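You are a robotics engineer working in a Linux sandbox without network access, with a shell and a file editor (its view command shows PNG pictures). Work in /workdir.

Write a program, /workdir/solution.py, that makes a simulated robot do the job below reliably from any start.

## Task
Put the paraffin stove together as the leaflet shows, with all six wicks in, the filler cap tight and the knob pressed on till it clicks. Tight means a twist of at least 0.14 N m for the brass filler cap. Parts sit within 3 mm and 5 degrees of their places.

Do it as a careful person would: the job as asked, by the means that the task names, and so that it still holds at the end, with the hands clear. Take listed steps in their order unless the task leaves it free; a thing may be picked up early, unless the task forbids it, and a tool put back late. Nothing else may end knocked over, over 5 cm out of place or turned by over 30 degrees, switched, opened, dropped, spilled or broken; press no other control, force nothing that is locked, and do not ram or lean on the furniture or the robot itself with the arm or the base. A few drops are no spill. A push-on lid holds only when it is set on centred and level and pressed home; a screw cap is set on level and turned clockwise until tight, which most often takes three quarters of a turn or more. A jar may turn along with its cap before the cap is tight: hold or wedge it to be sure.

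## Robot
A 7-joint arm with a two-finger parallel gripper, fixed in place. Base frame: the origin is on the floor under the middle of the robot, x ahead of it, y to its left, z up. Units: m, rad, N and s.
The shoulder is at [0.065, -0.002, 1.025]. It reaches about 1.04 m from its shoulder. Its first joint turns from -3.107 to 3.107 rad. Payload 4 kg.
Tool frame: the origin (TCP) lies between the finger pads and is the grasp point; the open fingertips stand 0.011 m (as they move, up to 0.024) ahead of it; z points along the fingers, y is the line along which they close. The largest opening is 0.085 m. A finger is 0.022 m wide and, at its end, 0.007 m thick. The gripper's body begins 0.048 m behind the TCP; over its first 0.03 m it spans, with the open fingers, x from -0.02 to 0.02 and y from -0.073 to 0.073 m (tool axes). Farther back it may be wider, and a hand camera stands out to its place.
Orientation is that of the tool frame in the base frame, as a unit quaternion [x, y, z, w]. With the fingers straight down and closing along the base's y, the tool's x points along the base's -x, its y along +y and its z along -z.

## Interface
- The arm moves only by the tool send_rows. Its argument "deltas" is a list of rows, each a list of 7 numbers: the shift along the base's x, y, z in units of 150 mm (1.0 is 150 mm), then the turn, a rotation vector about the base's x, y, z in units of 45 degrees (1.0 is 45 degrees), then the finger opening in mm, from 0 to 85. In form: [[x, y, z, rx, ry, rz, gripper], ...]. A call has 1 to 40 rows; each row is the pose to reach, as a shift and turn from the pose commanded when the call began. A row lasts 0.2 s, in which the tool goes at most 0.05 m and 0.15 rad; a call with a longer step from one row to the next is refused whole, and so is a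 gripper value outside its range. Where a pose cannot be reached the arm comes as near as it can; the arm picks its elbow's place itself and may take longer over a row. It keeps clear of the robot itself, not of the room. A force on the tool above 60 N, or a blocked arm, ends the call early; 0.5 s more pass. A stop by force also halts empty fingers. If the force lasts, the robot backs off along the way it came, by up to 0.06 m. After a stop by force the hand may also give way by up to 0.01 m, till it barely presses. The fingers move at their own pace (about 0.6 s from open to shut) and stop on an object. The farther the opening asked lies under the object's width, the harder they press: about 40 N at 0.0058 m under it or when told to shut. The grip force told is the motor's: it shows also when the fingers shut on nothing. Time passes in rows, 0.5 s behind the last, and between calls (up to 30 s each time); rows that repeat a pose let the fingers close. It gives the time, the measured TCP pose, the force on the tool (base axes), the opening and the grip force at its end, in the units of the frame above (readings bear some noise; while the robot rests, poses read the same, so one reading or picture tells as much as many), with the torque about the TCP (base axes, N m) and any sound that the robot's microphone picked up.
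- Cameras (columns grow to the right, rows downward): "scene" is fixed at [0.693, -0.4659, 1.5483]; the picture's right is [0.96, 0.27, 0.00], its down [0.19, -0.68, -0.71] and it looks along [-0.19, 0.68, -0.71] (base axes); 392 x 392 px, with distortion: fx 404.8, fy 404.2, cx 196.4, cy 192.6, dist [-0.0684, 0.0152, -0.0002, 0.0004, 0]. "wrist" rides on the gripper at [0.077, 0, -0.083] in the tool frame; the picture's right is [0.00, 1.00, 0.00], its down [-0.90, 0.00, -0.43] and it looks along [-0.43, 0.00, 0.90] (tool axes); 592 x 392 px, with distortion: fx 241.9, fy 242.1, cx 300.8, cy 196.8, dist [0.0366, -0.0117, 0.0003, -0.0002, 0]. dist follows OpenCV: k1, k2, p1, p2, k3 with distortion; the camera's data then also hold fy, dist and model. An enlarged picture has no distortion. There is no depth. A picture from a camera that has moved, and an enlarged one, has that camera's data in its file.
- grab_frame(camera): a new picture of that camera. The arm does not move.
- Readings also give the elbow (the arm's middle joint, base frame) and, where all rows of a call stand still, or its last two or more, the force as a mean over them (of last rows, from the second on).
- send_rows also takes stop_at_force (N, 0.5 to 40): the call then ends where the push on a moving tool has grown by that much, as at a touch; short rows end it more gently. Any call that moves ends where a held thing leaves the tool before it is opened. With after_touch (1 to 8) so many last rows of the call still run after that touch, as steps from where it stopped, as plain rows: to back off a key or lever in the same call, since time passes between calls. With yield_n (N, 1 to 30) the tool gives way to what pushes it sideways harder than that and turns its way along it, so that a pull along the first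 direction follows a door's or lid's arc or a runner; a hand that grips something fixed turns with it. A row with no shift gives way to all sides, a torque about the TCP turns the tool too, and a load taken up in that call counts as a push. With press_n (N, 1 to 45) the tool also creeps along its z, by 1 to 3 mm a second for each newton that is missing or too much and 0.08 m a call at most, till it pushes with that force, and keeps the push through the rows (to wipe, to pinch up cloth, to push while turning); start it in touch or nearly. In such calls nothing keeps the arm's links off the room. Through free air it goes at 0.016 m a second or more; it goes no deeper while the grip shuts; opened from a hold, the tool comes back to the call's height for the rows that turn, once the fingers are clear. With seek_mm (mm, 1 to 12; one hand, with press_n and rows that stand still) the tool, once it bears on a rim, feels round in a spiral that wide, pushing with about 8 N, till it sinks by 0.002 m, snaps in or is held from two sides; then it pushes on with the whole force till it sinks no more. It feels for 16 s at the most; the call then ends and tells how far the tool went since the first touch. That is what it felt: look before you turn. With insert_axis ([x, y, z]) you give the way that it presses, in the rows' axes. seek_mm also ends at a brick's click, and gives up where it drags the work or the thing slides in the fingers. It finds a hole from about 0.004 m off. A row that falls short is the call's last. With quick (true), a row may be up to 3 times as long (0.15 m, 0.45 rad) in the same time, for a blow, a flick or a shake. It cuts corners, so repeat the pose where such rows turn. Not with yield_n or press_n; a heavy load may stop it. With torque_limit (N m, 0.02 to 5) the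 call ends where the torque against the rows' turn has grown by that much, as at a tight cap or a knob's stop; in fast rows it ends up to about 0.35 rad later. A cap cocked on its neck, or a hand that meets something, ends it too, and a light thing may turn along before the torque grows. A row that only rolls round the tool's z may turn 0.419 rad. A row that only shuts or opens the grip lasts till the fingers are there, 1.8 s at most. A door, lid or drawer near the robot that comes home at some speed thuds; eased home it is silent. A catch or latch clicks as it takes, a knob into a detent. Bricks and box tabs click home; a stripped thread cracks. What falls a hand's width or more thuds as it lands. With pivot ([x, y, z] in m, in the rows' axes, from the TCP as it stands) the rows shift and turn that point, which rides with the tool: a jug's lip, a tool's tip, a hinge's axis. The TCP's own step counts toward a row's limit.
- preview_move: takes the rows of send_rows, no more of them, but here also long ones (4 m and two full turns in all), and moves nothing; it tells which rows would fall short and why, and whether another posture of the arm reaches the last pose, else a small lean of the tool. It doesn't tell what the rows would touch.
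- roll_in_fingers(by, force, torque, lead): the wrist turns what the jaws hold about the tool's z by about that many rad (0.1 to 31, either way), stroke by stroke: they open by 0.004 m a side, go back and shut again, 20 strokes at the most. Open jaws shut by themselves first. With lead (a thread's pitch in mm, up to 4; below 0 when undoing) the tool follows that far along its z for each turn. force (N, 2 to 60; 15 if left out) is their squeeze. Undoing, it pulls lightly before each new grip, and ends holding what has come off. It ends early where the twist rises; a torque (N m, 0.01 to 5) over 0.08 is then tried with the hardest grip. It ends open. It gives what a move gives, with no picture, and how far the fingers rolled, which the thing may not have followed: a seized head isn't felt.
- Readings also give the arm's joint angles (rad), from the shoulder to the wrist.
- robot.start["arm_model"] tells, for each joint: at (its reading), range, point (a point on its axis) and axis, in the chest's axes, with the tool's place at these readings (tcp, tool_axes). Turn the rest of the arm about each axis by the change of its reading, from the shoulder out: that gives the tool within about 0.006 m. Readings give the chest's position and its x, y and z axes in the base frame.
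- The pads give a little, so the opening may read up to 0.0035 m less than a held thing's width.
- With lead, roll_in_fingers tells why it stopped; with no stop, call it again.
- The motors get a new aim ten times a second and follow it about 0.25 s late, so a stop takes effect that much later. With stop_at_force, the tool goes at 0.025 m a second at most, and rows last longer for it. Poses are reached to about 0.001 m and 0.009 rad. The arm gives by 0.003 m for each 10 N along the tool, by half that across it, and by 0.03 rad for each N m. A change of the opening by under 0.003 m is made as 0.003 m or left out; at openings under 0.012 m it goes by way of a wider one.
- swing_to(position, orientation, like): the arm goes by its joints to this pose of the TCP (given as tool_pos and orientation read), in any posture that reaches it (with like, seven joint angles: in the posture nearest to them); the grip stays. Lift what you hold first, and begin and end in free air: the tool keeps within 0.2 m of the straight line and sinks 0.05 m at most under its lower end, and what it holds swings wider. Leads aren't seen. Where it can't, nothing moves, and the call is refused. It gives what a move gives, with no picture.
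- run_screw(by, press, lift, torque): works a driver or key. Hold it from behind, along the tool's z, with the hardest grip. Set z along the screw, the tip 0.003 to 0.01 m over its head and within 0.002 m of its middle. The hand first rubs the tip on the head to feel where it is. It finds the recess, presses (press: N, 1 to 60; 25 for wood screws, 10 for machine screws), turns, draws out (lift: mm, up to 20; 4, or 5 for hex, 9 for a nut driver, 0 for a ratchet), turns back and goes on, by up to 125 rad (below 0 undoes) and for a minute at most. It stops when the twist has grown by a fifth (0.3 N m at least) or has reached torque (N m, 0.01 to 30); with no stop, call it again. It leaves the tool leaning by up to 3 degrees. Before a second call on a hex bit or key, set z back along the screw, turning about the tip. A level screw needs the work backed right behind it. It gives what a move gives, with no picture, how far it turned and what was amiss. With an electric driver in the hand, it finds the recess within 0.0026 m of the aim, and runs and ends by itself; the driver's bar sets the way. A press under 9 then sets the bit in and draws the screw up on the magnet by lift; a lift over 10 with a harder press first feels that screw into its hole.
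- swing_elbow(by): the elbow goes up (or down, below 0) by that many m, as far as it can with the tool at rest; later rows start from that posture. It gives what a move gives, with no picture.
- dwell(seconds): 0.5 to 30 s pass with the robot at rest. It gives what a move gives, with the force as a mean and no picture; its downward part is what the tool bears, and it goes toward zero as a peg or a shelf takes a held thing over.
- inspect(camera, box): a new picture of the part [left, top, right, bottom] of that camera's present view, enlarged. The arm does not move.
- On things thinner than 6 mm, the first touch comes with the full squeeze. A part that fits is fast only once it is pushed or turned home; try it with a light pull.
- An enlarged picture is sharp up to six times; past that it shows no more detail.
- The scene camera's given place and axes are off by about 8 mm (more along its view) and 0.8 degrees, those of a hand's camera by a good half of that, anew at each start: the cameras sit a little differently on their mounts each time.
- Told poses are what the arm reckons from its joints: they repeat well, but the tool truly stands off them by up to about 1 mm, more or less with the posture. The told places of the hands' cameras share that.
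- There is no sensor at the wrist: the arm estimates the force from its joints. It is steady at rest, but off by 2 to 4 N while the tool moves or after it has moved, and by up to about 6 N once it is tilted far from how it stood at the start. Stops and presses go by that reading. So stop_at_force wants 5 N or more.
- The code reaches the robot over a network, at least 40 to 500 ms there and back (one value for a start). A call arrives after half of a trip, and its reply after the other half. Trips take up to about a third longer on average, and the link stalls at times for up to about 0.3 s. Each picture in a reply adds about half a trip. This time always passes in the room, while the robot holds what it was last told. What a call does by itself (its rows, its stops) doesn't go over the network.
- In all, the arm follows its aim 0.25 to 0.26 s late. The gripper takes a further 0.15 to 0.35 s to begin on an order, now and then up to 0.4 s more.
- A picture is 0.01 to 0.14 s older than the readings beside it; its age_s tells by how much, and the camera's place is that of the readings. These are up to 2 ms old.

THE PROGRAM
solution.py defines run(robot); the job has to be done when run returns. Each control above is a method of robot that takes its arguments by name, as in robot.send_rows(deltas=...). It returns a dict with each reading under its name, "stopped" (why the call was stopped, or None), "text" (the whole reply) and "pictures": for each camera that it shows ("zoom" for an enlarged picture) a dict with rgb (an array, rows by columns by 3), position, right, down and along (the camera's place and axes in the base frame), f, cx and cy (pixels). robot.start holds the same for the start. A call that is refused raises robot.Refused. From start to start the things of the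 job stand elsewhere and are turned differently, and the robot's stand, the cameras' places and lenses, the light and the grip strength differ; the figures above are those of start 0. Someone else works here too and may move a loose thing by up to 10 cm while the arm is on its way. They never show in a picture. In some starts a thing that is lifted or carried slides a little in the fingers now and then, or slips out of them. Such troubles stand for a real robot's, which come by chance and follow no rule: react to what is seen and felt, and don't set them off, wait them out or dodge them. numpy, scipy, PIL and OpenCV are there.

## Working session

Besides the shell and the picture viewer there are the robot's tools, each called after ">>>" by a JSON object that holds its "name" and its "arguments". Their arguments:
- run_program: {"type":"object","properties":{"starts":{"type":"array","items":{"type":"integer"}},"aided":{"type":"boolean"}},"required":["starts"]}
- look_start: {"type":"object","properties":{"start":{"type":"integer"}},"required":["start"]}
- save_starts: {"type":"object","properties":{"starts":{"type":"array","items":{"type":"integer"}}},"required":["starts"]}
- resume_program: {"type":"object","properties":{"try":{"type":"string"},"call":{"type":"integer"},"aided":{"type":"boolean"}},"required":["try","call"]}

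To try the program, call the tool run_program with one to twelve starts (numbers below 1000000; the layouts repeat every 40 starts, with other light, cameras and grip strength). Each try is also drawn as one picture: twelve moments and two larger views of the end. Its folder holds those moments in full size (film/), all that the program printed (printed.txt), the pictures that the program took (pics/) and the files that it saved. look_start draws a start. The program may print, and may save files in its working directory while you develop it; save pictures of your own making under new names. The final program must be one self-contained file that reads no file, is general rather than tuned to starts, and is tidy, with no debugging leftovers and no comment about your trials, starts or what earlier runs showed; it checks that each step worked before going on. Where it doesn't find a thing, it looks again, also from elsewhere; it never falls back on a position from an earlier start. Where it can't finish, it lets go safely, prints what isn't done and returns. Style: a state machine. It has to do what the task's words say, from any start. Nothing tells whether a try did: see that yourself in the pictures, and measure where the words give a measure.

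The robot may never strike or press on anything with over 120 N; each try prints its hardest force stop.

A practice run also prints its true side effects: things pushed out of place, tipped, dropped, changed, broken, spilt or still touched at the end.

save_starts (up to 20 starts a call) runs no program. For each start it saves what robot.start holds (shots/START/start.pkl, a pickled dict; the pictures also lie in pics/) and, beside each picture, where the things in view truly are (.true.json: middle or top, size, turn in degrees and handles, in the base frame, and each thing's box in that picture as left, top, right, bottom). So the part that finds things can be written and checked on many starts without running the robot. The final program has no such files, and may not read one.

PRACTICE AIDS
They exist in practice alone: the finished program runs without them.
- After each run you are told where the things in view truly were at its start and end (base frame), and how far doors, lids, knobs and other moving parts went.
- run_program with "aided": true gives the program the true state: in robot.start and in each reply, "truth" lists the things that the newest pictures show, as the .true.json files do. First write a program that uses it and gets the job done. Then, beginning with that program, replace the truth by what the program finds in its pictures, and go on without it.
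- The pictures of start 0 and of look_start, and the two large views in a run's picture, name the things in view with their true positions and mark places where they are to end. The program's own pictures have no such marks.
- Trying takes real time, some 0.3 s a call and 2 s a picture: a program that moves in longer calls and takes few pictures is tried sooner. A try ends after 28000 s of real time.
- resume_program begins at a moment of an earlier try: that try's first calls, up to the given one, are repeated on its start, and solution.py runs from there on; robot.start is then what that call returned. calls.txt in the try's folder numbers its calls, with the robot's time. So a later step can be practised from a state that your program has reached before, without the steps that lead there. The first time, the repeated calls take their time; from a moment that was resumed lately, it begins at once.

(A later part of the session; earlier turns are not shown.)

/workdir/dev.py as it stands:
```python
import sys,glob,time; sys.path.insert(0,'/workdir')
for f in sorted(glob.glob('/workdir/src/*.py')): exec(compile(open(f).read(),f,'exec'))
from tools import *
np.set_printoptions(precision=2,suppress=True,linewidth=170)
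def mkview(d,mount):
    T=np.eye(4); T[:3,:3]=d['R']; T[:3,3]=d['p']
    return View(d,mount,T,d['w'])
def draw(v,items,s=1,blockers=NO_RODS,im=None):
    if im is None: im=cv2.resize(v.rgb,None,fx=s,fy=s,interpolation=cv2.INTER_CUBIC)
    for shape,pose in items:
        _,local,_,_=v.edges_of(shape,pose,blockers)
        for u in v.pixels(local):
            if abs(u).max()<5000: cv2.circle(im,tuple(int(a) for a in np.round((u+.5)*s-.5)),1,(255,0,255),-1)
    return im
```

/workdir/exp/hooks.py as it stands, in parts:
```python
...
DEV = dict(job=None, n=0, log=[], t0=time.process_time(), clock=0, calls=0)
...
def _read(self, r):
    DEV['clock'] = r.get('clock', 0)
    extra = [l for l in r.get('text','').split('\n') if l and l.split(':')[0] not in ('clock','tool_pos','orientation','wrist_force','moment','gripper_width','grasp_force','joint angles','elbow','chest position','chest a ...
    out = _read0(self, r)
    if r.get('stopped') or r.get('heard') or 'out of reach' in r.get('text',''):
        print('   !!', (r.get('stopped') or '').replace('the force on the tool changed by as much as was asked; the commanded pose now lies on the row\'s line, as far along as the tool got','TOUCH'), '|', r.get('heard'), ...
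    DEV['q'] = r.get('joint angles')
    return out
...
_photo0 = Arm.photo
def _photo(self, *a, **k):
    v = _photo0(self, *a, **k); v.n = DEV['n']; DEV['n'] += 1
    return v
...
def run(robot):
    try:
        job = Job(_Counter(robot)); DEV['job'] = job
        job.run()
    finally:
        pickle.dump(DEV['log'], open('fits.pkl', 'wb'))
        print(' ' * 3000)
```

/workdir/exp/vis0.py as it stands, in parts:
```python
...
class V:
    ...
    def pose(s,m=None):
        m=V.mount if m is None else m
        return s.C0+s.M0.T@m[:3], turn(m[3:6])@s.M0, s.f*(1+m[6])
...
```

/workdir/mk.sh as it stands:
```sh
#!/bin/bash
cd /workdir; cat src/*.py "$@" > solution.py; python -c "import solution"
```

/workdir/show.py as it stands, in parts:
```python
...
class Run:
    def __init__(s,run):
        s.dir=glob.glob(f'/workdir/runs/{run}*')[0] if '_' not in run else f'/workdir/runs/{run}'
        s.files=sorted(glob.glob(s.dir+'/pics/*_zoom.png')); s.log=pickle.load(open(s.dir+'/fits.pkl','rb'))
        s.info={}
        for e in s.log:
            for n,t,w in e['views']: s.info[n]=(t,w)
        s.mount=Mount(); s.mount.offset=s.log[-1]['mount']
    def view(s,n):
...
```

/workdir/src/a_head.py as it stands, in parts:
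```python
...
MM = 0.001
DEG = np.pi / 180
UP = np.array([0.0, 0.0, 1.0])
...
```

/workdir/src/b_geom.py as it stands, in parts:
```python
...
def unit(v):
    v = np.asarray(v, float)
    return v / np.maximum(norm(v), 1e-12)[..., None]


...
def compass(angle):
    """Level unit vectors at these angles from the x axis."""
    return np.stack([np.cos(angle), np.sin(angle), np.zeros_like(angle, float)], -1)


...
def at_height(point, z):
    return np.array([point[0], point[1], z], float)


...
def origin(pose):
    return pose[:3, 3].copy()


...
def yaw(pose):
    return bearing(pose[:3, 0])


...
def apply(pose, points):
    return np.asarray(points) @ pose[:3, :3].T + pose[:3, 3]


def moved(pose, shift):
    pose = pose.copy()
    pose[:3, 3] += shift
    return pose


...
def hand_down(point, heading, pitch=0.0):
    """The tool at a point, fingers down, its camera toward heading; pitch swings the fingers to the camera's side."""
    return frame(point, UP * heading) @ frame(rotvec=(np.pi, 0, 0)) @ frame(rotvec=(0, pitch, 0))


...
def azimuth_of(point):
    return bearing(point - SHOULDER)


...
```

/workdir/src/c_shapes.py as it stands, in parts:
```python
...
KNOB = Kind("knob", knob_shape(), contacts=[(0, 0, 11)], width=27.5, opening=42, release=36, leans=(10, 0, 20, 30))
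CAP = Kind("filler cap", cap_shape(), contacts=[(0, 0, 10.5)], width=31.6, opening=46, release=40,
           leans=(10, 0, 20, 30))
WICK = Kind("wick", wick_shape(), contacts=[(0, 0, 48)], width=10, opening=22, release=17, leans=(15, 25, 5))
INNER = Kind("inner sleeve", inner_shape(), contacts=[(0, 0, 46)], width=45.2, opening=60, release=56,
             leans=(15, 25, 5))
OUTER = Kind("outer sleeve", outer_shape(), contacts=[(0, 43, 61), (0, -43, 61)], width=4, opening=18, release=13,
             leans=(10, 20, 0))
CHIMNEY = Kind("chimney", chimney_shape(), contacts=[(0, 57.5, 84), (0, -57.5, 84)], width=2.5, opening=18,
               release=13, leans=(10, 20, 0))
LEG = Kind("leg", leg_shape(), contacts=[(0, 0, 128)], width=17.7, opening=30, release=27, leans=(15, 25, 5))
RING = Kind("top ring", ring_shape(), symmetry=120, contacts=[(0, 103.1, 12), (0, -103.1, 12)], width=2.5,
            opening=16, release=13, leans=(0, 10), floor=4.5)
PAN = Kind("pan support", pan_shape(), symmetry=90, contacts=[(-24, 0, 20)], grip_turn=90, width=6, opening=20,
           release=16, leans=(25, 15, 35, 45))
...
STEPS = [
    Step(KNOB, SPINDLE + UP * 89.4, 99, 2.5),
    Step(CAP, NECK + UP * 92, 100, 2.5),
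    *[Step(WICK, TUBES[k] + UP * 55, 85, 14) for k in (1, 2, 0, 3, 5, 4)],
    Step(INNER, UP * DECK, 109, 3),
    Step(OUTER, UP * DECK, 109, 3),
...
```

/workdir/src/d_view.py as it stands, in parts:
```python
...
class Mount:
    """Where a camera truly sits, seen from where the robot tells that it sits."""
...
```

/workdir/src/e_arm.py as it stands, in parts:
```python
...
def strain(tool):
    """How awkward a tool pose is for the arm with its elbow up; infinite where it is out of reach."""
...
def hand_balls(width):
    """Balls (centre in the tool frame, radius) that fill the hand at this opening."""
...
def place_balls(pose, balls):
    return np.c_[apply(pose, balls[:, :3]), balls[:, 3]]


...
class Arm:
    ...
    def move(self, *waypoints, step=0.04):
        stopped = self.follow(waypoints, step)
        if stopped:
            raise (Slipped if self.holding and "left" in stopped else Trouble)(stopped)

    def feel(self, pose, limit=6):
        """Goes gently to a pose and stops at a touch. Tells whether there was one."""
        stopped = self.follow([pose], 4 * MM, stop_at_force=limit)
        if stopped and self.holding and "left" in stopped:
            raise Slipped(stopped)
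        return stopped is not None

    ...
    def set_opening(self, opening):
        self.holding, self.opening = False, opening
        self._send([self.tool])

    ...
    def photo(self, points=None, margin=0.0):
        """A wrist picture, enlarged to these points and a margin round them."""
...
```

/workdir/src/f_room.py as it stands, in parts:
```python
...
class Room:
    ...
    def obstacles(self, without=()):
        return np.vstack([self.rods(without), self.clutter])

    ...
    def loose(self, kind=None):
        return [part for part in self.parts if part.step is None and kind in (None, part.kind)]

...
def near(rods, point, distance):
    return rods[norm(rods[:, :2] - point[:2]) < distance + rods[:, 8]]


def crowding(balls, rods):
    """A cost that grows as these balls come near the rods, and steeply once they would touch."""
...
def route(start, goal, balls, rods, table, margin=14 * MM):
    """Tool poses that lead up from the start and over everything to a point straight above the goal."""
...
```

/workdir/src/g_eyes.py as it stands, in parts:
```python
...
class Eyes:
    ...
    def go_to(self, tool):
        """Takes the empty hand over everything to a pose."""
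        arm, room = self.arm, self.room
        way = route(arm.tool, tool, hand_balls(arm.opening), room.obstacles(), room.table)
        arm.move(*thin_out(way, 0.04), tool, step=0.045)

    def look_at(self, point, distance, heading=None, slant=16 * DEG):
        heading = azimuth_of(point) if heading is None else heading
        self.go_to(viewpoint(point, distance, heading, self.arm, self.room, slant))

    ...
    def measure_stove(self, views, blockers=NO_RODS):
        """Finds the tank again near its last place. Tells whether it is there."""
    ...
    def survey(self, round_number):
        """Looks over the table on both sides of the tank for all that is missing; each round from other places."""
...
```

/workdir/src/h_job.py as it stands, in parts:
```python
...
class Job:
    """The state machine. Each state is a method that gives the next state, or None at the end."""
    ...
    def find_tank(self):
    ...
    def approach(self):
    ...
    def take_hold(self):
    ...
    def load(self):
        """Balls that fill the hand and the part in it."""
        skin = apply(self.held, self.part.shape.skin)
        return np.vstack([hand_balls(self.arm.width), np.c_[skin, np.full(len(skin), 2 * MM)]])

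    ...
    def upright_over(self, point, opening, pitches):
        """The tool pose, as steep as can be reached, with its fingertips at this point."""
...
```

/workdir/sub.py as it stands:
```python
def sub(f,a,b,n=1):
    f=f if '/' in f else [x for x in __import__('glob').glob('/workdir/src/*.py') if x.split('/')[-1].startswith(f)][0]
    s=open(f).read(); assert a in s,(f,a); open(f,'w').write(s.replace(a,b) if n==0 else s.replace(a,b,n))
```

```bash
cd /workdir
python - <<'EOF'
from sub import sub
sub('/workdir/exp/hooks.py',"v = _photo0(self, *a, **k); v.n = DEV['n']; DEV['n'] += 1","v = _photo0(self, *a, **k); v.n = DEV['n']; DEV['n'] += 1; DEV.setdefault('photos', []).append(dict(tool=v.tool, width=v.width, truth=DEV.get('truth'), clock=DEV['clock'], tag=DEV.get('tag')))")
sub('/workdir/exp/hooks.py',"        print(' ' * 3000)","        pickle.dump(DEV.get('photos'), open('photos.pkl', 'wb'))\n        print(' ' * 3000)")
sub('/workdir/show.py',"        s.mount=Mount()","""        s.photos=pickle.load(open(s.dir+'/photos.pkl','rb')) if glob.glob(s.dir+'/photos.pkl') else []
        for n,p in enumerate(s.photos): s.info[n]=(p['tool'],p['width'])
        s.mount=Mount()""")
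EOF
cat > exp/sides.py <<'EOF'

def _run(self):
    arm, room, eyes = self.arm, self.room, self.eyes
    self.find_tank(); self.survey()
    def shots(thing, tag):
        DEV['tag'] = (tag, thing.kind.name, thing.pose.copy()); arm.photo(thing.skin, .008); DEV['tag'] = None
    # low side views of standing things
    for thing in [room.tank] + [room.loose(k)[0] for k in (INNER, OUTER, CHIMNEY, RING, PAN)]:
        for turn in (-70, 70):
            best = []
            for t, pitch in product(np.arange(-30, 31, 15) * DEG, np.arange(-40, -9, 10) * DEG):
                tool = hand_down((0,0,0), azimuth_of(thing.middle) + turn * DEG + t, pitch)
                tool = moved(tool, thing.middle - apply(tool, origin(arm.camera_in_tool) + unit([0.1,0,1]) * .3))
                c = strain(tool) + crowding(place_balls(tool, hand_balls(arm.opening)), room.obstacles()) + pitch * 2
                best.append((c, tool))
            c, tool = min(best, key=lambda b: b[0])
            if np.isfinite(c): eyes.go_to(tool); shots(thing, 'side')
    # cap torque
    self.step = STEPS[1]; self.part = room.loose(CAP)[0]; s = self.approach
    while s != self.tighten_cap: s = s()
    part = self.part
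    tool = self.upright_over(apply(part.pose, UP * 3 * MM), CAP.width, [0]); arm.opening = CAP.opening
    arm.move(moved(tool, UP * 0.03)); arm.move(moved(tool, UP * 0.018)); arm.feel(tool, 8)
    r = arm._read(self.robot.roll_in_fingers(by=20, force=20, torque=0.07, lead=2)); print('LOG roll', r['text'][-130:].replace('\n', '|'), r['moment'])
    arm.opening = arm.width
    def tank():
        eyes.measure_stove([arm.photo(room.tank.skin, .01)]); return 'tank yaw %.1f' % (yaw(room.tank.pose) / DEG)
    print('LOG', tank())
    arm.set_opening(0)
    for k in range(9):
        r = arm._read(self.robot.send_rows(deltas=[[0,0,0,0,0,-3/45*min(k,1),0]] * 3)); print('LOG turn', k * 3, 'M', np.round(r['moment'], 3).tolist(), 'F', r['wrist_force'], tank())
    arm.set_opening(CAP.opening); print('LOG open', self.robot.dwell(seconds=.5)['moment']); arm.move(moved(arm.tool, UP * 0.045), step=0.01)
    # undersides: show the held part to nobody, tip it over and let it fall from low
    for kind in (KNOB, INNER, WICK, LEG):
        self.step = [s for s in STEPS if s.kind is kind][0]; self.part = part = room.loose(kind)[0]
        try:
            if self.approach() != self.take_hold: continue
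            self.take_hold()
            spot = apply(room.tank.pose, [0.0, -0.14, 0]) + compass(yaw(room.tank.pose)) * {KNOB:.07, INNER:-.07, WICK:0, LEG:0}[kind]
            spot = apply(room.tank.pose, [.16, .03, 0]) if kind is KNOB else apply(room.tank.pose, [-.33, .0, 0]) if kind is INNER else apply(room.tank.pose, [.3, .03, 0]) if kind is WICK else apply(room.tank.pose, [-.3, .05, 0])
            goal = hand_down(spot + UP * (.075 if kind is not LEG else .16), azimuth_of(spot) + 80 * DEG, -45 * DEG)
            arm.move(*route(arm.tool, goal, self.load(), room.obstacles([part]), room.table), step=.03); arm.move(goal)
            arm.set_opening(kind.opening + .01); room.held = []; part.pose = None
        except Trouble as t: print('LOG', t); arm.set_opening(kind.opening)
        spot = at_height(origin(arm.tool), room.table); arm.move(moved(arm.tool, UP * .06)); arm.opening = .085
        for turn, slant in ((0, 16), (70, 40), (-70, 40), (60, -10), (-60, -10)):
            eyes.look_at(spot, .26, azimuth_of(spot) + turn * DEG, slant * DEG); DEV['tag'] = ('drop', kind.name, spot); arm.photo([spot], .09); DEV['tag'] = None
Job.run = _run
EOF
./mk.sh exp/hooks.py exp/sides.py
```

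```text
(no output)
```

>>> {"name": "run_program", "arguments": {"starts": [6,7,11,13], "aided": true}}

```text
start 6: the program crashed; ended at 195 s after 62 calls; force stops 0; side effects: none; picture: runs/019_start6/film.png
truly, at the start (base frame, m): stove tank middle [0.442, 0.357, 0.79], turned -45.0 degrees; cotton wick middle [0.094, 0.504, 0.772], turned -47.0 degrees; cotton wick middle [0.123, 0.473, 0.772], turned -47.0 degrees; cotton wick middle [0.152, 0.442, 0.772], turned -47.0 degrees; cotton wick middle [0.18, 0.412, 0.772], turned -47.0 degrees; cotton wick middle [0.209, 0.381, 0.772], turned -47.0 degrees; cotton wick middle [0.126, 0.534, 0.772], turned -47.0 degrees; stove leg middle [0.184, 0.472, 0.818], turned -47.0 degrees; stove leg middle [0.212, 0.442, 0.818], turned -47.0 degrees; stove leg middle [0.241, 0.411, 0.818], turned -47.0 degrees; inner burner sleeve middle [0.552, 0.071, 0.77], turned -117.0 degrees; outer burner sleeve middle [0.478, 0.16, 0.775], turned -45.0 degrees; green chimney middle [0.308, 0.509, 0.787], turned 45.0 degrees; black top ring middle [0.672, 0.163, 0.748], turned -45.0 degrees; pan support middle [0.208, 0.652, 0.755], turned -54.0 degrees; brass filler cap middle [0.634, -0.066, 0.748], turned 97.0 degrees
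truly, at the end (base frame, m): stove tank middle [0.442, 0.357, 0.79], turned -45.0 degrees; cotton wick middle [0.094, 0.504, 0.772], turned -47.0 degrees; cotton wick middle [0.123, 0.473, 0.772], turned -47.0 degrees; cotton wick middle [0.152, 0.442, 0.772], turned -47.0 degrees; cotton wick middle [0.18, 0.412, 0.772], turned -47.0 degrees; cotton wick middle [0.209, 0.381, 0.772], turned -47.0 degrees; cotton wick middle [0.126, 0.534, 0.772], turned -47.0 degrees; stove leg middle [0.184, 0.472, 0.818], turned -47.0 degrees; stove leg middle [0.212, 0.442, 0.818], turned -47.0 degrees; stove leg middle [0.241, 0.411, 0.818], turned -47.0 degrees; inner burner sleeve middle [0.552, 0.071, 0.77], turned -117.0 degrees; outer burner sleeve middle [0.478, 0.16, 0.775], turned -45.0 degrees; green chimney middle [0.308, 0.509, 0.787], turned 45.0 degrees; black top ring middle [0.672, 0.163, 0.748], turned -45.0 degrees; pan support middle [0.208, 0.652, 0.755], turned -54.0 degrees; wick block middle [0.168, 0.457, 0.752], turned -47.0 degrees
                                                                                                                                                                                                                                                                                                                                                                                                                                                                                                                                                                                                                                                                                                                                                                                                                                                                                                                                                                                                                                                                                                                                                                                                                                                                                                                                                                                     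                                                                                                                                                                                                                                          
Traceback (most recent call last):
  File "solution.py", line 1588, in run
    job.run()
    ~~~~~~~^^
  File "solution.py", line 1609, in _run
    if np.isfinite(c): eyes.go_to(tool); shots(thing, 'side')
                       ~~~~~~~~~~^^^^^^
  File "solution.py", line 1081, in go_to
    arm.move(*thin_out(way, 0.04), tool, step=0.045)
    ~~~~~~~~^^^^^^^^^^^^^^^^^^^^^^^^^^^^^^^^^^^^^^^^
  File "solution.py", line 791, in move
    stopped = self.follow(waypoints, step)
  File "solution.py", line 785, in follow
    stopped = self._send(batch if poses else batch + batch[-1:], **options)
  File "solution.py", line 772, in _send
    raise Trouble("the arm fell short")
<run_path>.Trouble: the arm fell short

start 7: the program crashed; ended at 102 s after 35 calls; force stops 0; side effects: none; picture: runs/019_start7/film.png
truly, at the start (base frame, m): stove tank middle [0.583, 0.286, 0.79], turned -45.0 degrees; cotton wick middle [0.257, 0.416, 0.772], turned -49.0 degrees; cotton wick middle [0.284, 0.384, 0.772], turned -49.0 degrees; cotton wick middle [0.311, 0.352, 0.772], turned -49.0 degrees; cotton wick middle [0.339, 0.32, 0.772], turned -49.0 degrees; cotton wick middle [0.366, 0.288, 0.772], turned -49.0 degrees; cotton wick middle [0.29, 0.445, 0.772], turned -49.0 degrees; stove leg middle [0.345, 0.381, 0.818], turned -49.0 degrees; stove leg middle [0.372, 0.349, 0.818], turned -49.0 degrees; stove leg middle [0.399, 0.317, 0.818], turned -49.0 degrees; inner burner sleeve middle [0.683, 0.027, 0.77], turned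 45.0 degrees; outer burner sleeve middle [0.619, 0.089, 0.775], turned -45.0 degrees; green chimney middle [0.505, 0.47, 0.787], turned -45.0 degrees; black top ring middle [0.845, 0.075, 0.748], turned -43.0 degrees; pan support middle [0.433, 0.617, 0.755], turned 39.0 degrees; brass filler cap middle [0.643, -0.03, 0.748], turned 14.0 degrees
truly, at the end (base frame, m): stove tank middle [0.583, 0.286, 0.79], turned -45.0 degrees; cotton wick middle [0.257, 0.416, 0.772], turned -49.0 degrees; cotton wick middle [0.284, 0.384, 0.772], turned -49.0 degrees; cotton wick middle [0.311, 0.352, 0.772], turned -49.0 degrees; cotton wick middle [0.339, 0.32, 0.772], turned -49.0 degrees; cotton wick middle [0.366, 0.288, 0.772], turned -49.0 degrees; cotton wick middle [0.29, 0.445, 0.772], turned -49.0 degrees; stove leg middle [0.345, 0.381, 0.818], turned -49.0 degrees; stove leg middle [0.372, 0.349, 0.818], turned -49.0 degrees; stove leg middle [0.399, 0.317, 0.818], turned -49.0 degrees; inner burner sleeve middle [0.683, 0.027, 0.77], turned 45.0 degrees; outer burner sleeve middle [0.619, 0.089, 0.775], turned -45.0 degrees; green chimney middle [0.505, 0.47, 0.787], turned -45.0 degrees; black top ring middle [0.845, 0.075, 0.748], turned -43.0 degrees; pan support middle [0.433, 0.617, 0.755], turned 39.0 degrees; brass filler cap middle [0.643, -0.03, 0.748], turned 14.0 degrees
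                                                                                                                                                                                                                                                                                                                                                                                                                                                                                                                                                                                                                                                                                                                                                                                                                                                                                                                                                                                                                                                                                                                                                                                                                                                                                                                                                                                                                                                                                                                                                                                                                               
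Traceback (most recent call last):
  File "solution.py", line 1588, in run
    job.run()
    ~~~~~~~^^
  File "solution.py", line 1609, in _run
    if np.isfinite(c): eyes.go_to(tool); shots(thing, 'side')
                       ~~~~~~~~~~^^^^^^
  File "solution.py", line 1081, in go_to
    arm.move(*thin_out(way, 0.04), tool, step=0.045)
    ~~~~~~~~^^^^^^^^^^^^^^^^^^^^^^^^^^^^^^^^^^^^^^^^
  File "solution.py", line 791, in move
    stopped = self.follow(waypoints, step)
  File "solution.py", line 785, in follow
    stopped = self._send(batch if poses else batch + batch[-1:], **options)
  File "solution.py", line 772, in _send
    raise Trouble("the arm fell short")
<run_path>.Trouble: the arm fell short

start 11: the program crashed; ended at 94 s after 34 calls; force stops 0; side effects: none; picture: runs/019_start11/film.png
truly, at the start (base frame, m): stove tank middle [0.561, 0.338, 0.79], turned -45.0 degrees; cotton wick middle [0.176, 0.49, 0.772], turned -48.0 degrees; cotton wick middle [0.204, 0.459, 0.772], turned -48.0 degrees; cotton wick middle [0.232, 0.428, 0.772], turned -48.0 degrees; cotton wick middle [0.26, 0.396, 0.772], turned -48.0 degrees; cotton wick middle [0.287, 0.365, 0.772], turned -48.0 degrees; cotton wick middle [0.209, 0.52, 0.772], turned -48.0 degrees; stove leg middle [0.265, 0.457, 0.818], turned -48.0 degrees; stove leg middle [0.292, 0.425, 0.818], turned -48.0 degrees; stove leg middle [0.32, 0.394, 0.818], turned -48.0 degrees; inner burner sleeve middle [0.624, 0.042, 0.77], turned -49.0 degrees; outer burner sleeve middle [0.584, 0.124, 0.775], turned -45.0 degrees; green chimney middle [0.451, 0.496, 0.787], turned -39.0 degrees; black top ring middle [0.795, 0.113, 0.748], turned -42.0 degrees; pan support middle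 [0.303, 0.704, 0.755], turned 43.0 degrees; brass filler cap middle [0.726, -0.031, 0.748], turned 42.0 degrees
truly, at the end (base frame, m): stove tank middle [0.561, 0.338, 0.79], turned -45.0 degrees; cotton wick middle [0.176, 0.49, 0.772], turned -48.0 degrees; cotton wick middle [0.204, 0.459, 0.772], turned -48.0 degrees; cotton wick middle [0.232, 0.428, 0.772], turned -48.0 degrees; cotton wick middle [0.26, 0.396, 0.772], turned -48.0 degrees; cotton wick middle [0.287, 0.365, 0.772], turned -48.0 degrees; cotton wick middle [0.209, 0.52, 0.772], turned -48.0 degrees; stove leg middle [0.265, 0.457, 0.818], turned -48.0 degrees; stove leg middle [0.292, 0.425, 0.818], turned -48.0 degrees; stove leg middle [0.32, 0.394, 0.818], turned -48.0 degrees; inner burner sleeve middle [0.624, 0.042, 0.77], turned -49.0 degrees; outer burner sleeve middle [0.584, 0.124, 0.775], turned -45.0 degrees; green chimney middle [0.451, 0.496, 0.787], turned -39.0 degrees; black top ring middle [0.795, 0.113, 0.748], turned -42.0 degrees; pan support middle [0.303, 0.704, 0.755], turned 43.0 degrees; brass filler cap middle [0.726, -0.031, 0.748], turned 42.0 degrees
                                                                                                                                                                                                                                                                                                                                                                                                                                                                                                                                                                                                                                                                                                                                                                                                                                                                                                                                                                                                                                                                                                                                                                                                                                                                 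                                                                                                                                                                                                                                                                                                                                                              
Traceback (most recent call last):
  File "solution.py", line 1588, in run
    job.run()
    ~~~~~~~^^
  File "solution.py", line 1609, in _run
    if np.isfinite(c): eyes.go_to(tool); shots(thing, 'side')
                       ~~~~~~~~~~^^^^^^
  File "solution.py", line 1081, in go_to
    arm.move(*thin_out(way, 0.04), tool, step=0.045)
    ~~~~~~~~^^^^^^^^^^^^^^^^^^^^^^^^^^^^^^^^^^^^^^^^
  File "solution.py", line 791, in move
    stopped = self.follow(waypoints, step)
  File "solution.py", line 785, in follow
    stopped = self._send(batch if poses else batch + batch[-1:], **options)
  File "solution.py", line 772, in _send
    raise Trouble("the arm fell short")
<run_path>.Trouble: the arm fell short

start 13: the program crashed; ended at 167 s after 57 calls; force stops 0; side effects: none; picture: runs/019_start13/film.png
truly, at the start (base frame, m): stove tank middle [0.513, 0.286, 0.79], turned -45.0 degrees; cotton wick middle [0.186, 0.449, 0.772], turned -60.0 degrees; cotton wick middle [0.207, 0.412, 0.772], turned -60.0 degrees; cotton wick middle [0.228, 0.376, 0.772], turned -60.0 degrees; cotton wick middle [0.249, 0.339, 0.772], turned -60.0 degrees; cotton wick middle [0.27, 0.303, 0.772], turned -60.0 degrees; cotton wick middle [0.224, 0.471, 0.772], turned -60.0 degrees; stove leg middle [0.266, 0.398, 0.818], turned -60.0 degrees; stove leg middle [0.287, 0.361, 0.818], turned -60.0 degrees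; stove leg middle [0.308, 0.325, 0.818], turned -60.0 degrees; inner burner sleeve middle [0.592, 0.002, 0.77], turned -148.0 degrees; outer burner sleeve middle [0.549, 0.089, 0.775], turned -45.0 degrees; green chimney middle [0.381, 0.473, 0.787], turned -35.0 degrees; black top ring middle [0.749, 0.063, 0.748], turned -49.0 degrees; pan support middle [0.27, 0.608, 0.755], turned -127.0 degrees; brass filler cap middle [0.656, -0.051, 0.748], turned -48.0 degrees
truly, at the end (base frame, m): stove tank middle [0.513, 0.286, 0.79], turned -45.0 degrees; cotton wick middle [0.186, 0.449, 0.772], turned -60.0 degrees; cotton wick middle [0.207, 0.412, 0.772], turned -60.0 degrees; cotton wick middle [0.228, 0.376, 0.772], turned -60.0 degrees; cotton wick middle [0.249, 0.339, 0.772], turned -60.0 degrees; cotton wick middle [0.27, 0.303, 0.772], turned -60.0 degrees; cotton wick middle [0.224, 0.471, 0.772], turned -60.0 degrees; stove leg middle [0.266, 0.398, 0.818], turned -60.0 degrees; stove leg middle [0.287, 0.361, 0.818], turned -60.0 degrees; stove leg middle [0.308, 0.325, 0.818], turned -60.0 degrees; inner burner sleeve middle [0.592, 0.002, 0.77], turned -148.0 degrees; outer burner sleeve middle [0.549, 0.089, 0.775], turned -45.0 degrees; green chimney middle [0.381, 0.473, 0.787], turned -35.0 degrees; black top ring middle [0.749, 0.063, 0.748], turned -49.0 degrees; pan support middle [0.27, 0.608, 0.755], turned -127.0 degrees; brass filler cap middle [0.656, -0.051, 0.748], turned -48.0 degrees
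                                                                                                                                                                                                                                                                                                                                                                                                                                                                                                                                                                                                                                                                                                                                                                                                                                                                                                                                                                                                                                                                                                                                                                                                                                                                                                                                                                                                                                                                                                                                                                                                                               
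Traceback (most recent call last):
  File "solution.py", line 1588, in run
    job.run()
    ~~~~~~~^^
  File "solution.py", line 1609, in _run
    if np.isfinite(c): eyes.go_to(tool); shots(thing, 'side')
                       ~~~~~~~~~~^^^^^^
  File "solution.py", line 1081, in go_to
    arm.move(*thin_out(way, 0.04), tool, step=0.045)
    ~~~~~~~~^^^^^^^^^^^^^^^^^^^^^^^^^^^^^^^^^^^^^^^^
  File "solution.py", line 791, in move
    stopped = self.follow(waypoints, step)
  File "solution.py", line 785, in follow
    stopped = self._send(batch if poses else batch + batch[-1:], **options)
  File "solution.py", line 772, in _send
    raise Trouble("the arm fell short")
<run_path>.Trouble: the arm fell short
```

```bash
cd /workdir; for r in runs/019_*; do echo $r; grep -E "^LOG|v 2..5|Error|Trouble" $r/printed.txt | cut -c1-190; done
```

```text
runs/019_start11
     fit tank v 2..5 score 0.73 (559.4 339.1 0.7) tilt 0.0 yaw -44.5
    raise Trouble("the arm fell short")
<run_path>.Trouble: the arm fell short
runs/019_start13
     fit tank v 2..5 score 0.78 (511.6 287.9 -0.3) tilt 0.0 yaw -44.8
    raise Trouble("the arm fell short")
<run_path>.Trouble: the arm fell short
runs/019_start6
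     fit tank v 2..5 score 0.80 (441.9 356.5 0.3) tilt 0.0 yaw -44.7
    raise Trouble("the arm fell short")
<run_path>.Trouble: the arm fell short
runs/019_start7
     fit tank v 2..5 score 0.79 (582.7 287.5 0.3) tilt 0.0 yaw -44.9
    raise Trouble("the arm fell short")
<run_path>.Trouble: the arm fell short
```

```bash
cd /workdir; ls; wc -l src/*.py; cat mk.sh
```

```text
dev.py
exp
mk.sh
pics
prof.py
runs
shots
show.py
solution.py
src
start0
sub.py
t1.py
t2.py
t3.py
t4.py
t5.py
t6.py
t7.py
t8.py
t9.py
tmp
tools.py
   21 src/a_head.py
  151 src/b_geom.py
  245 src/c_shapes.py
  258 src/d_view.py
  164 src/e_arm.py
  220 src/f_room.py
  198 src/g_eyes.py
  230 src/h_job.py
 1487 total
#!/bin/bash
cd /workdir; cat src/*.py "$@" > solution.py; python -c "import solution"
```

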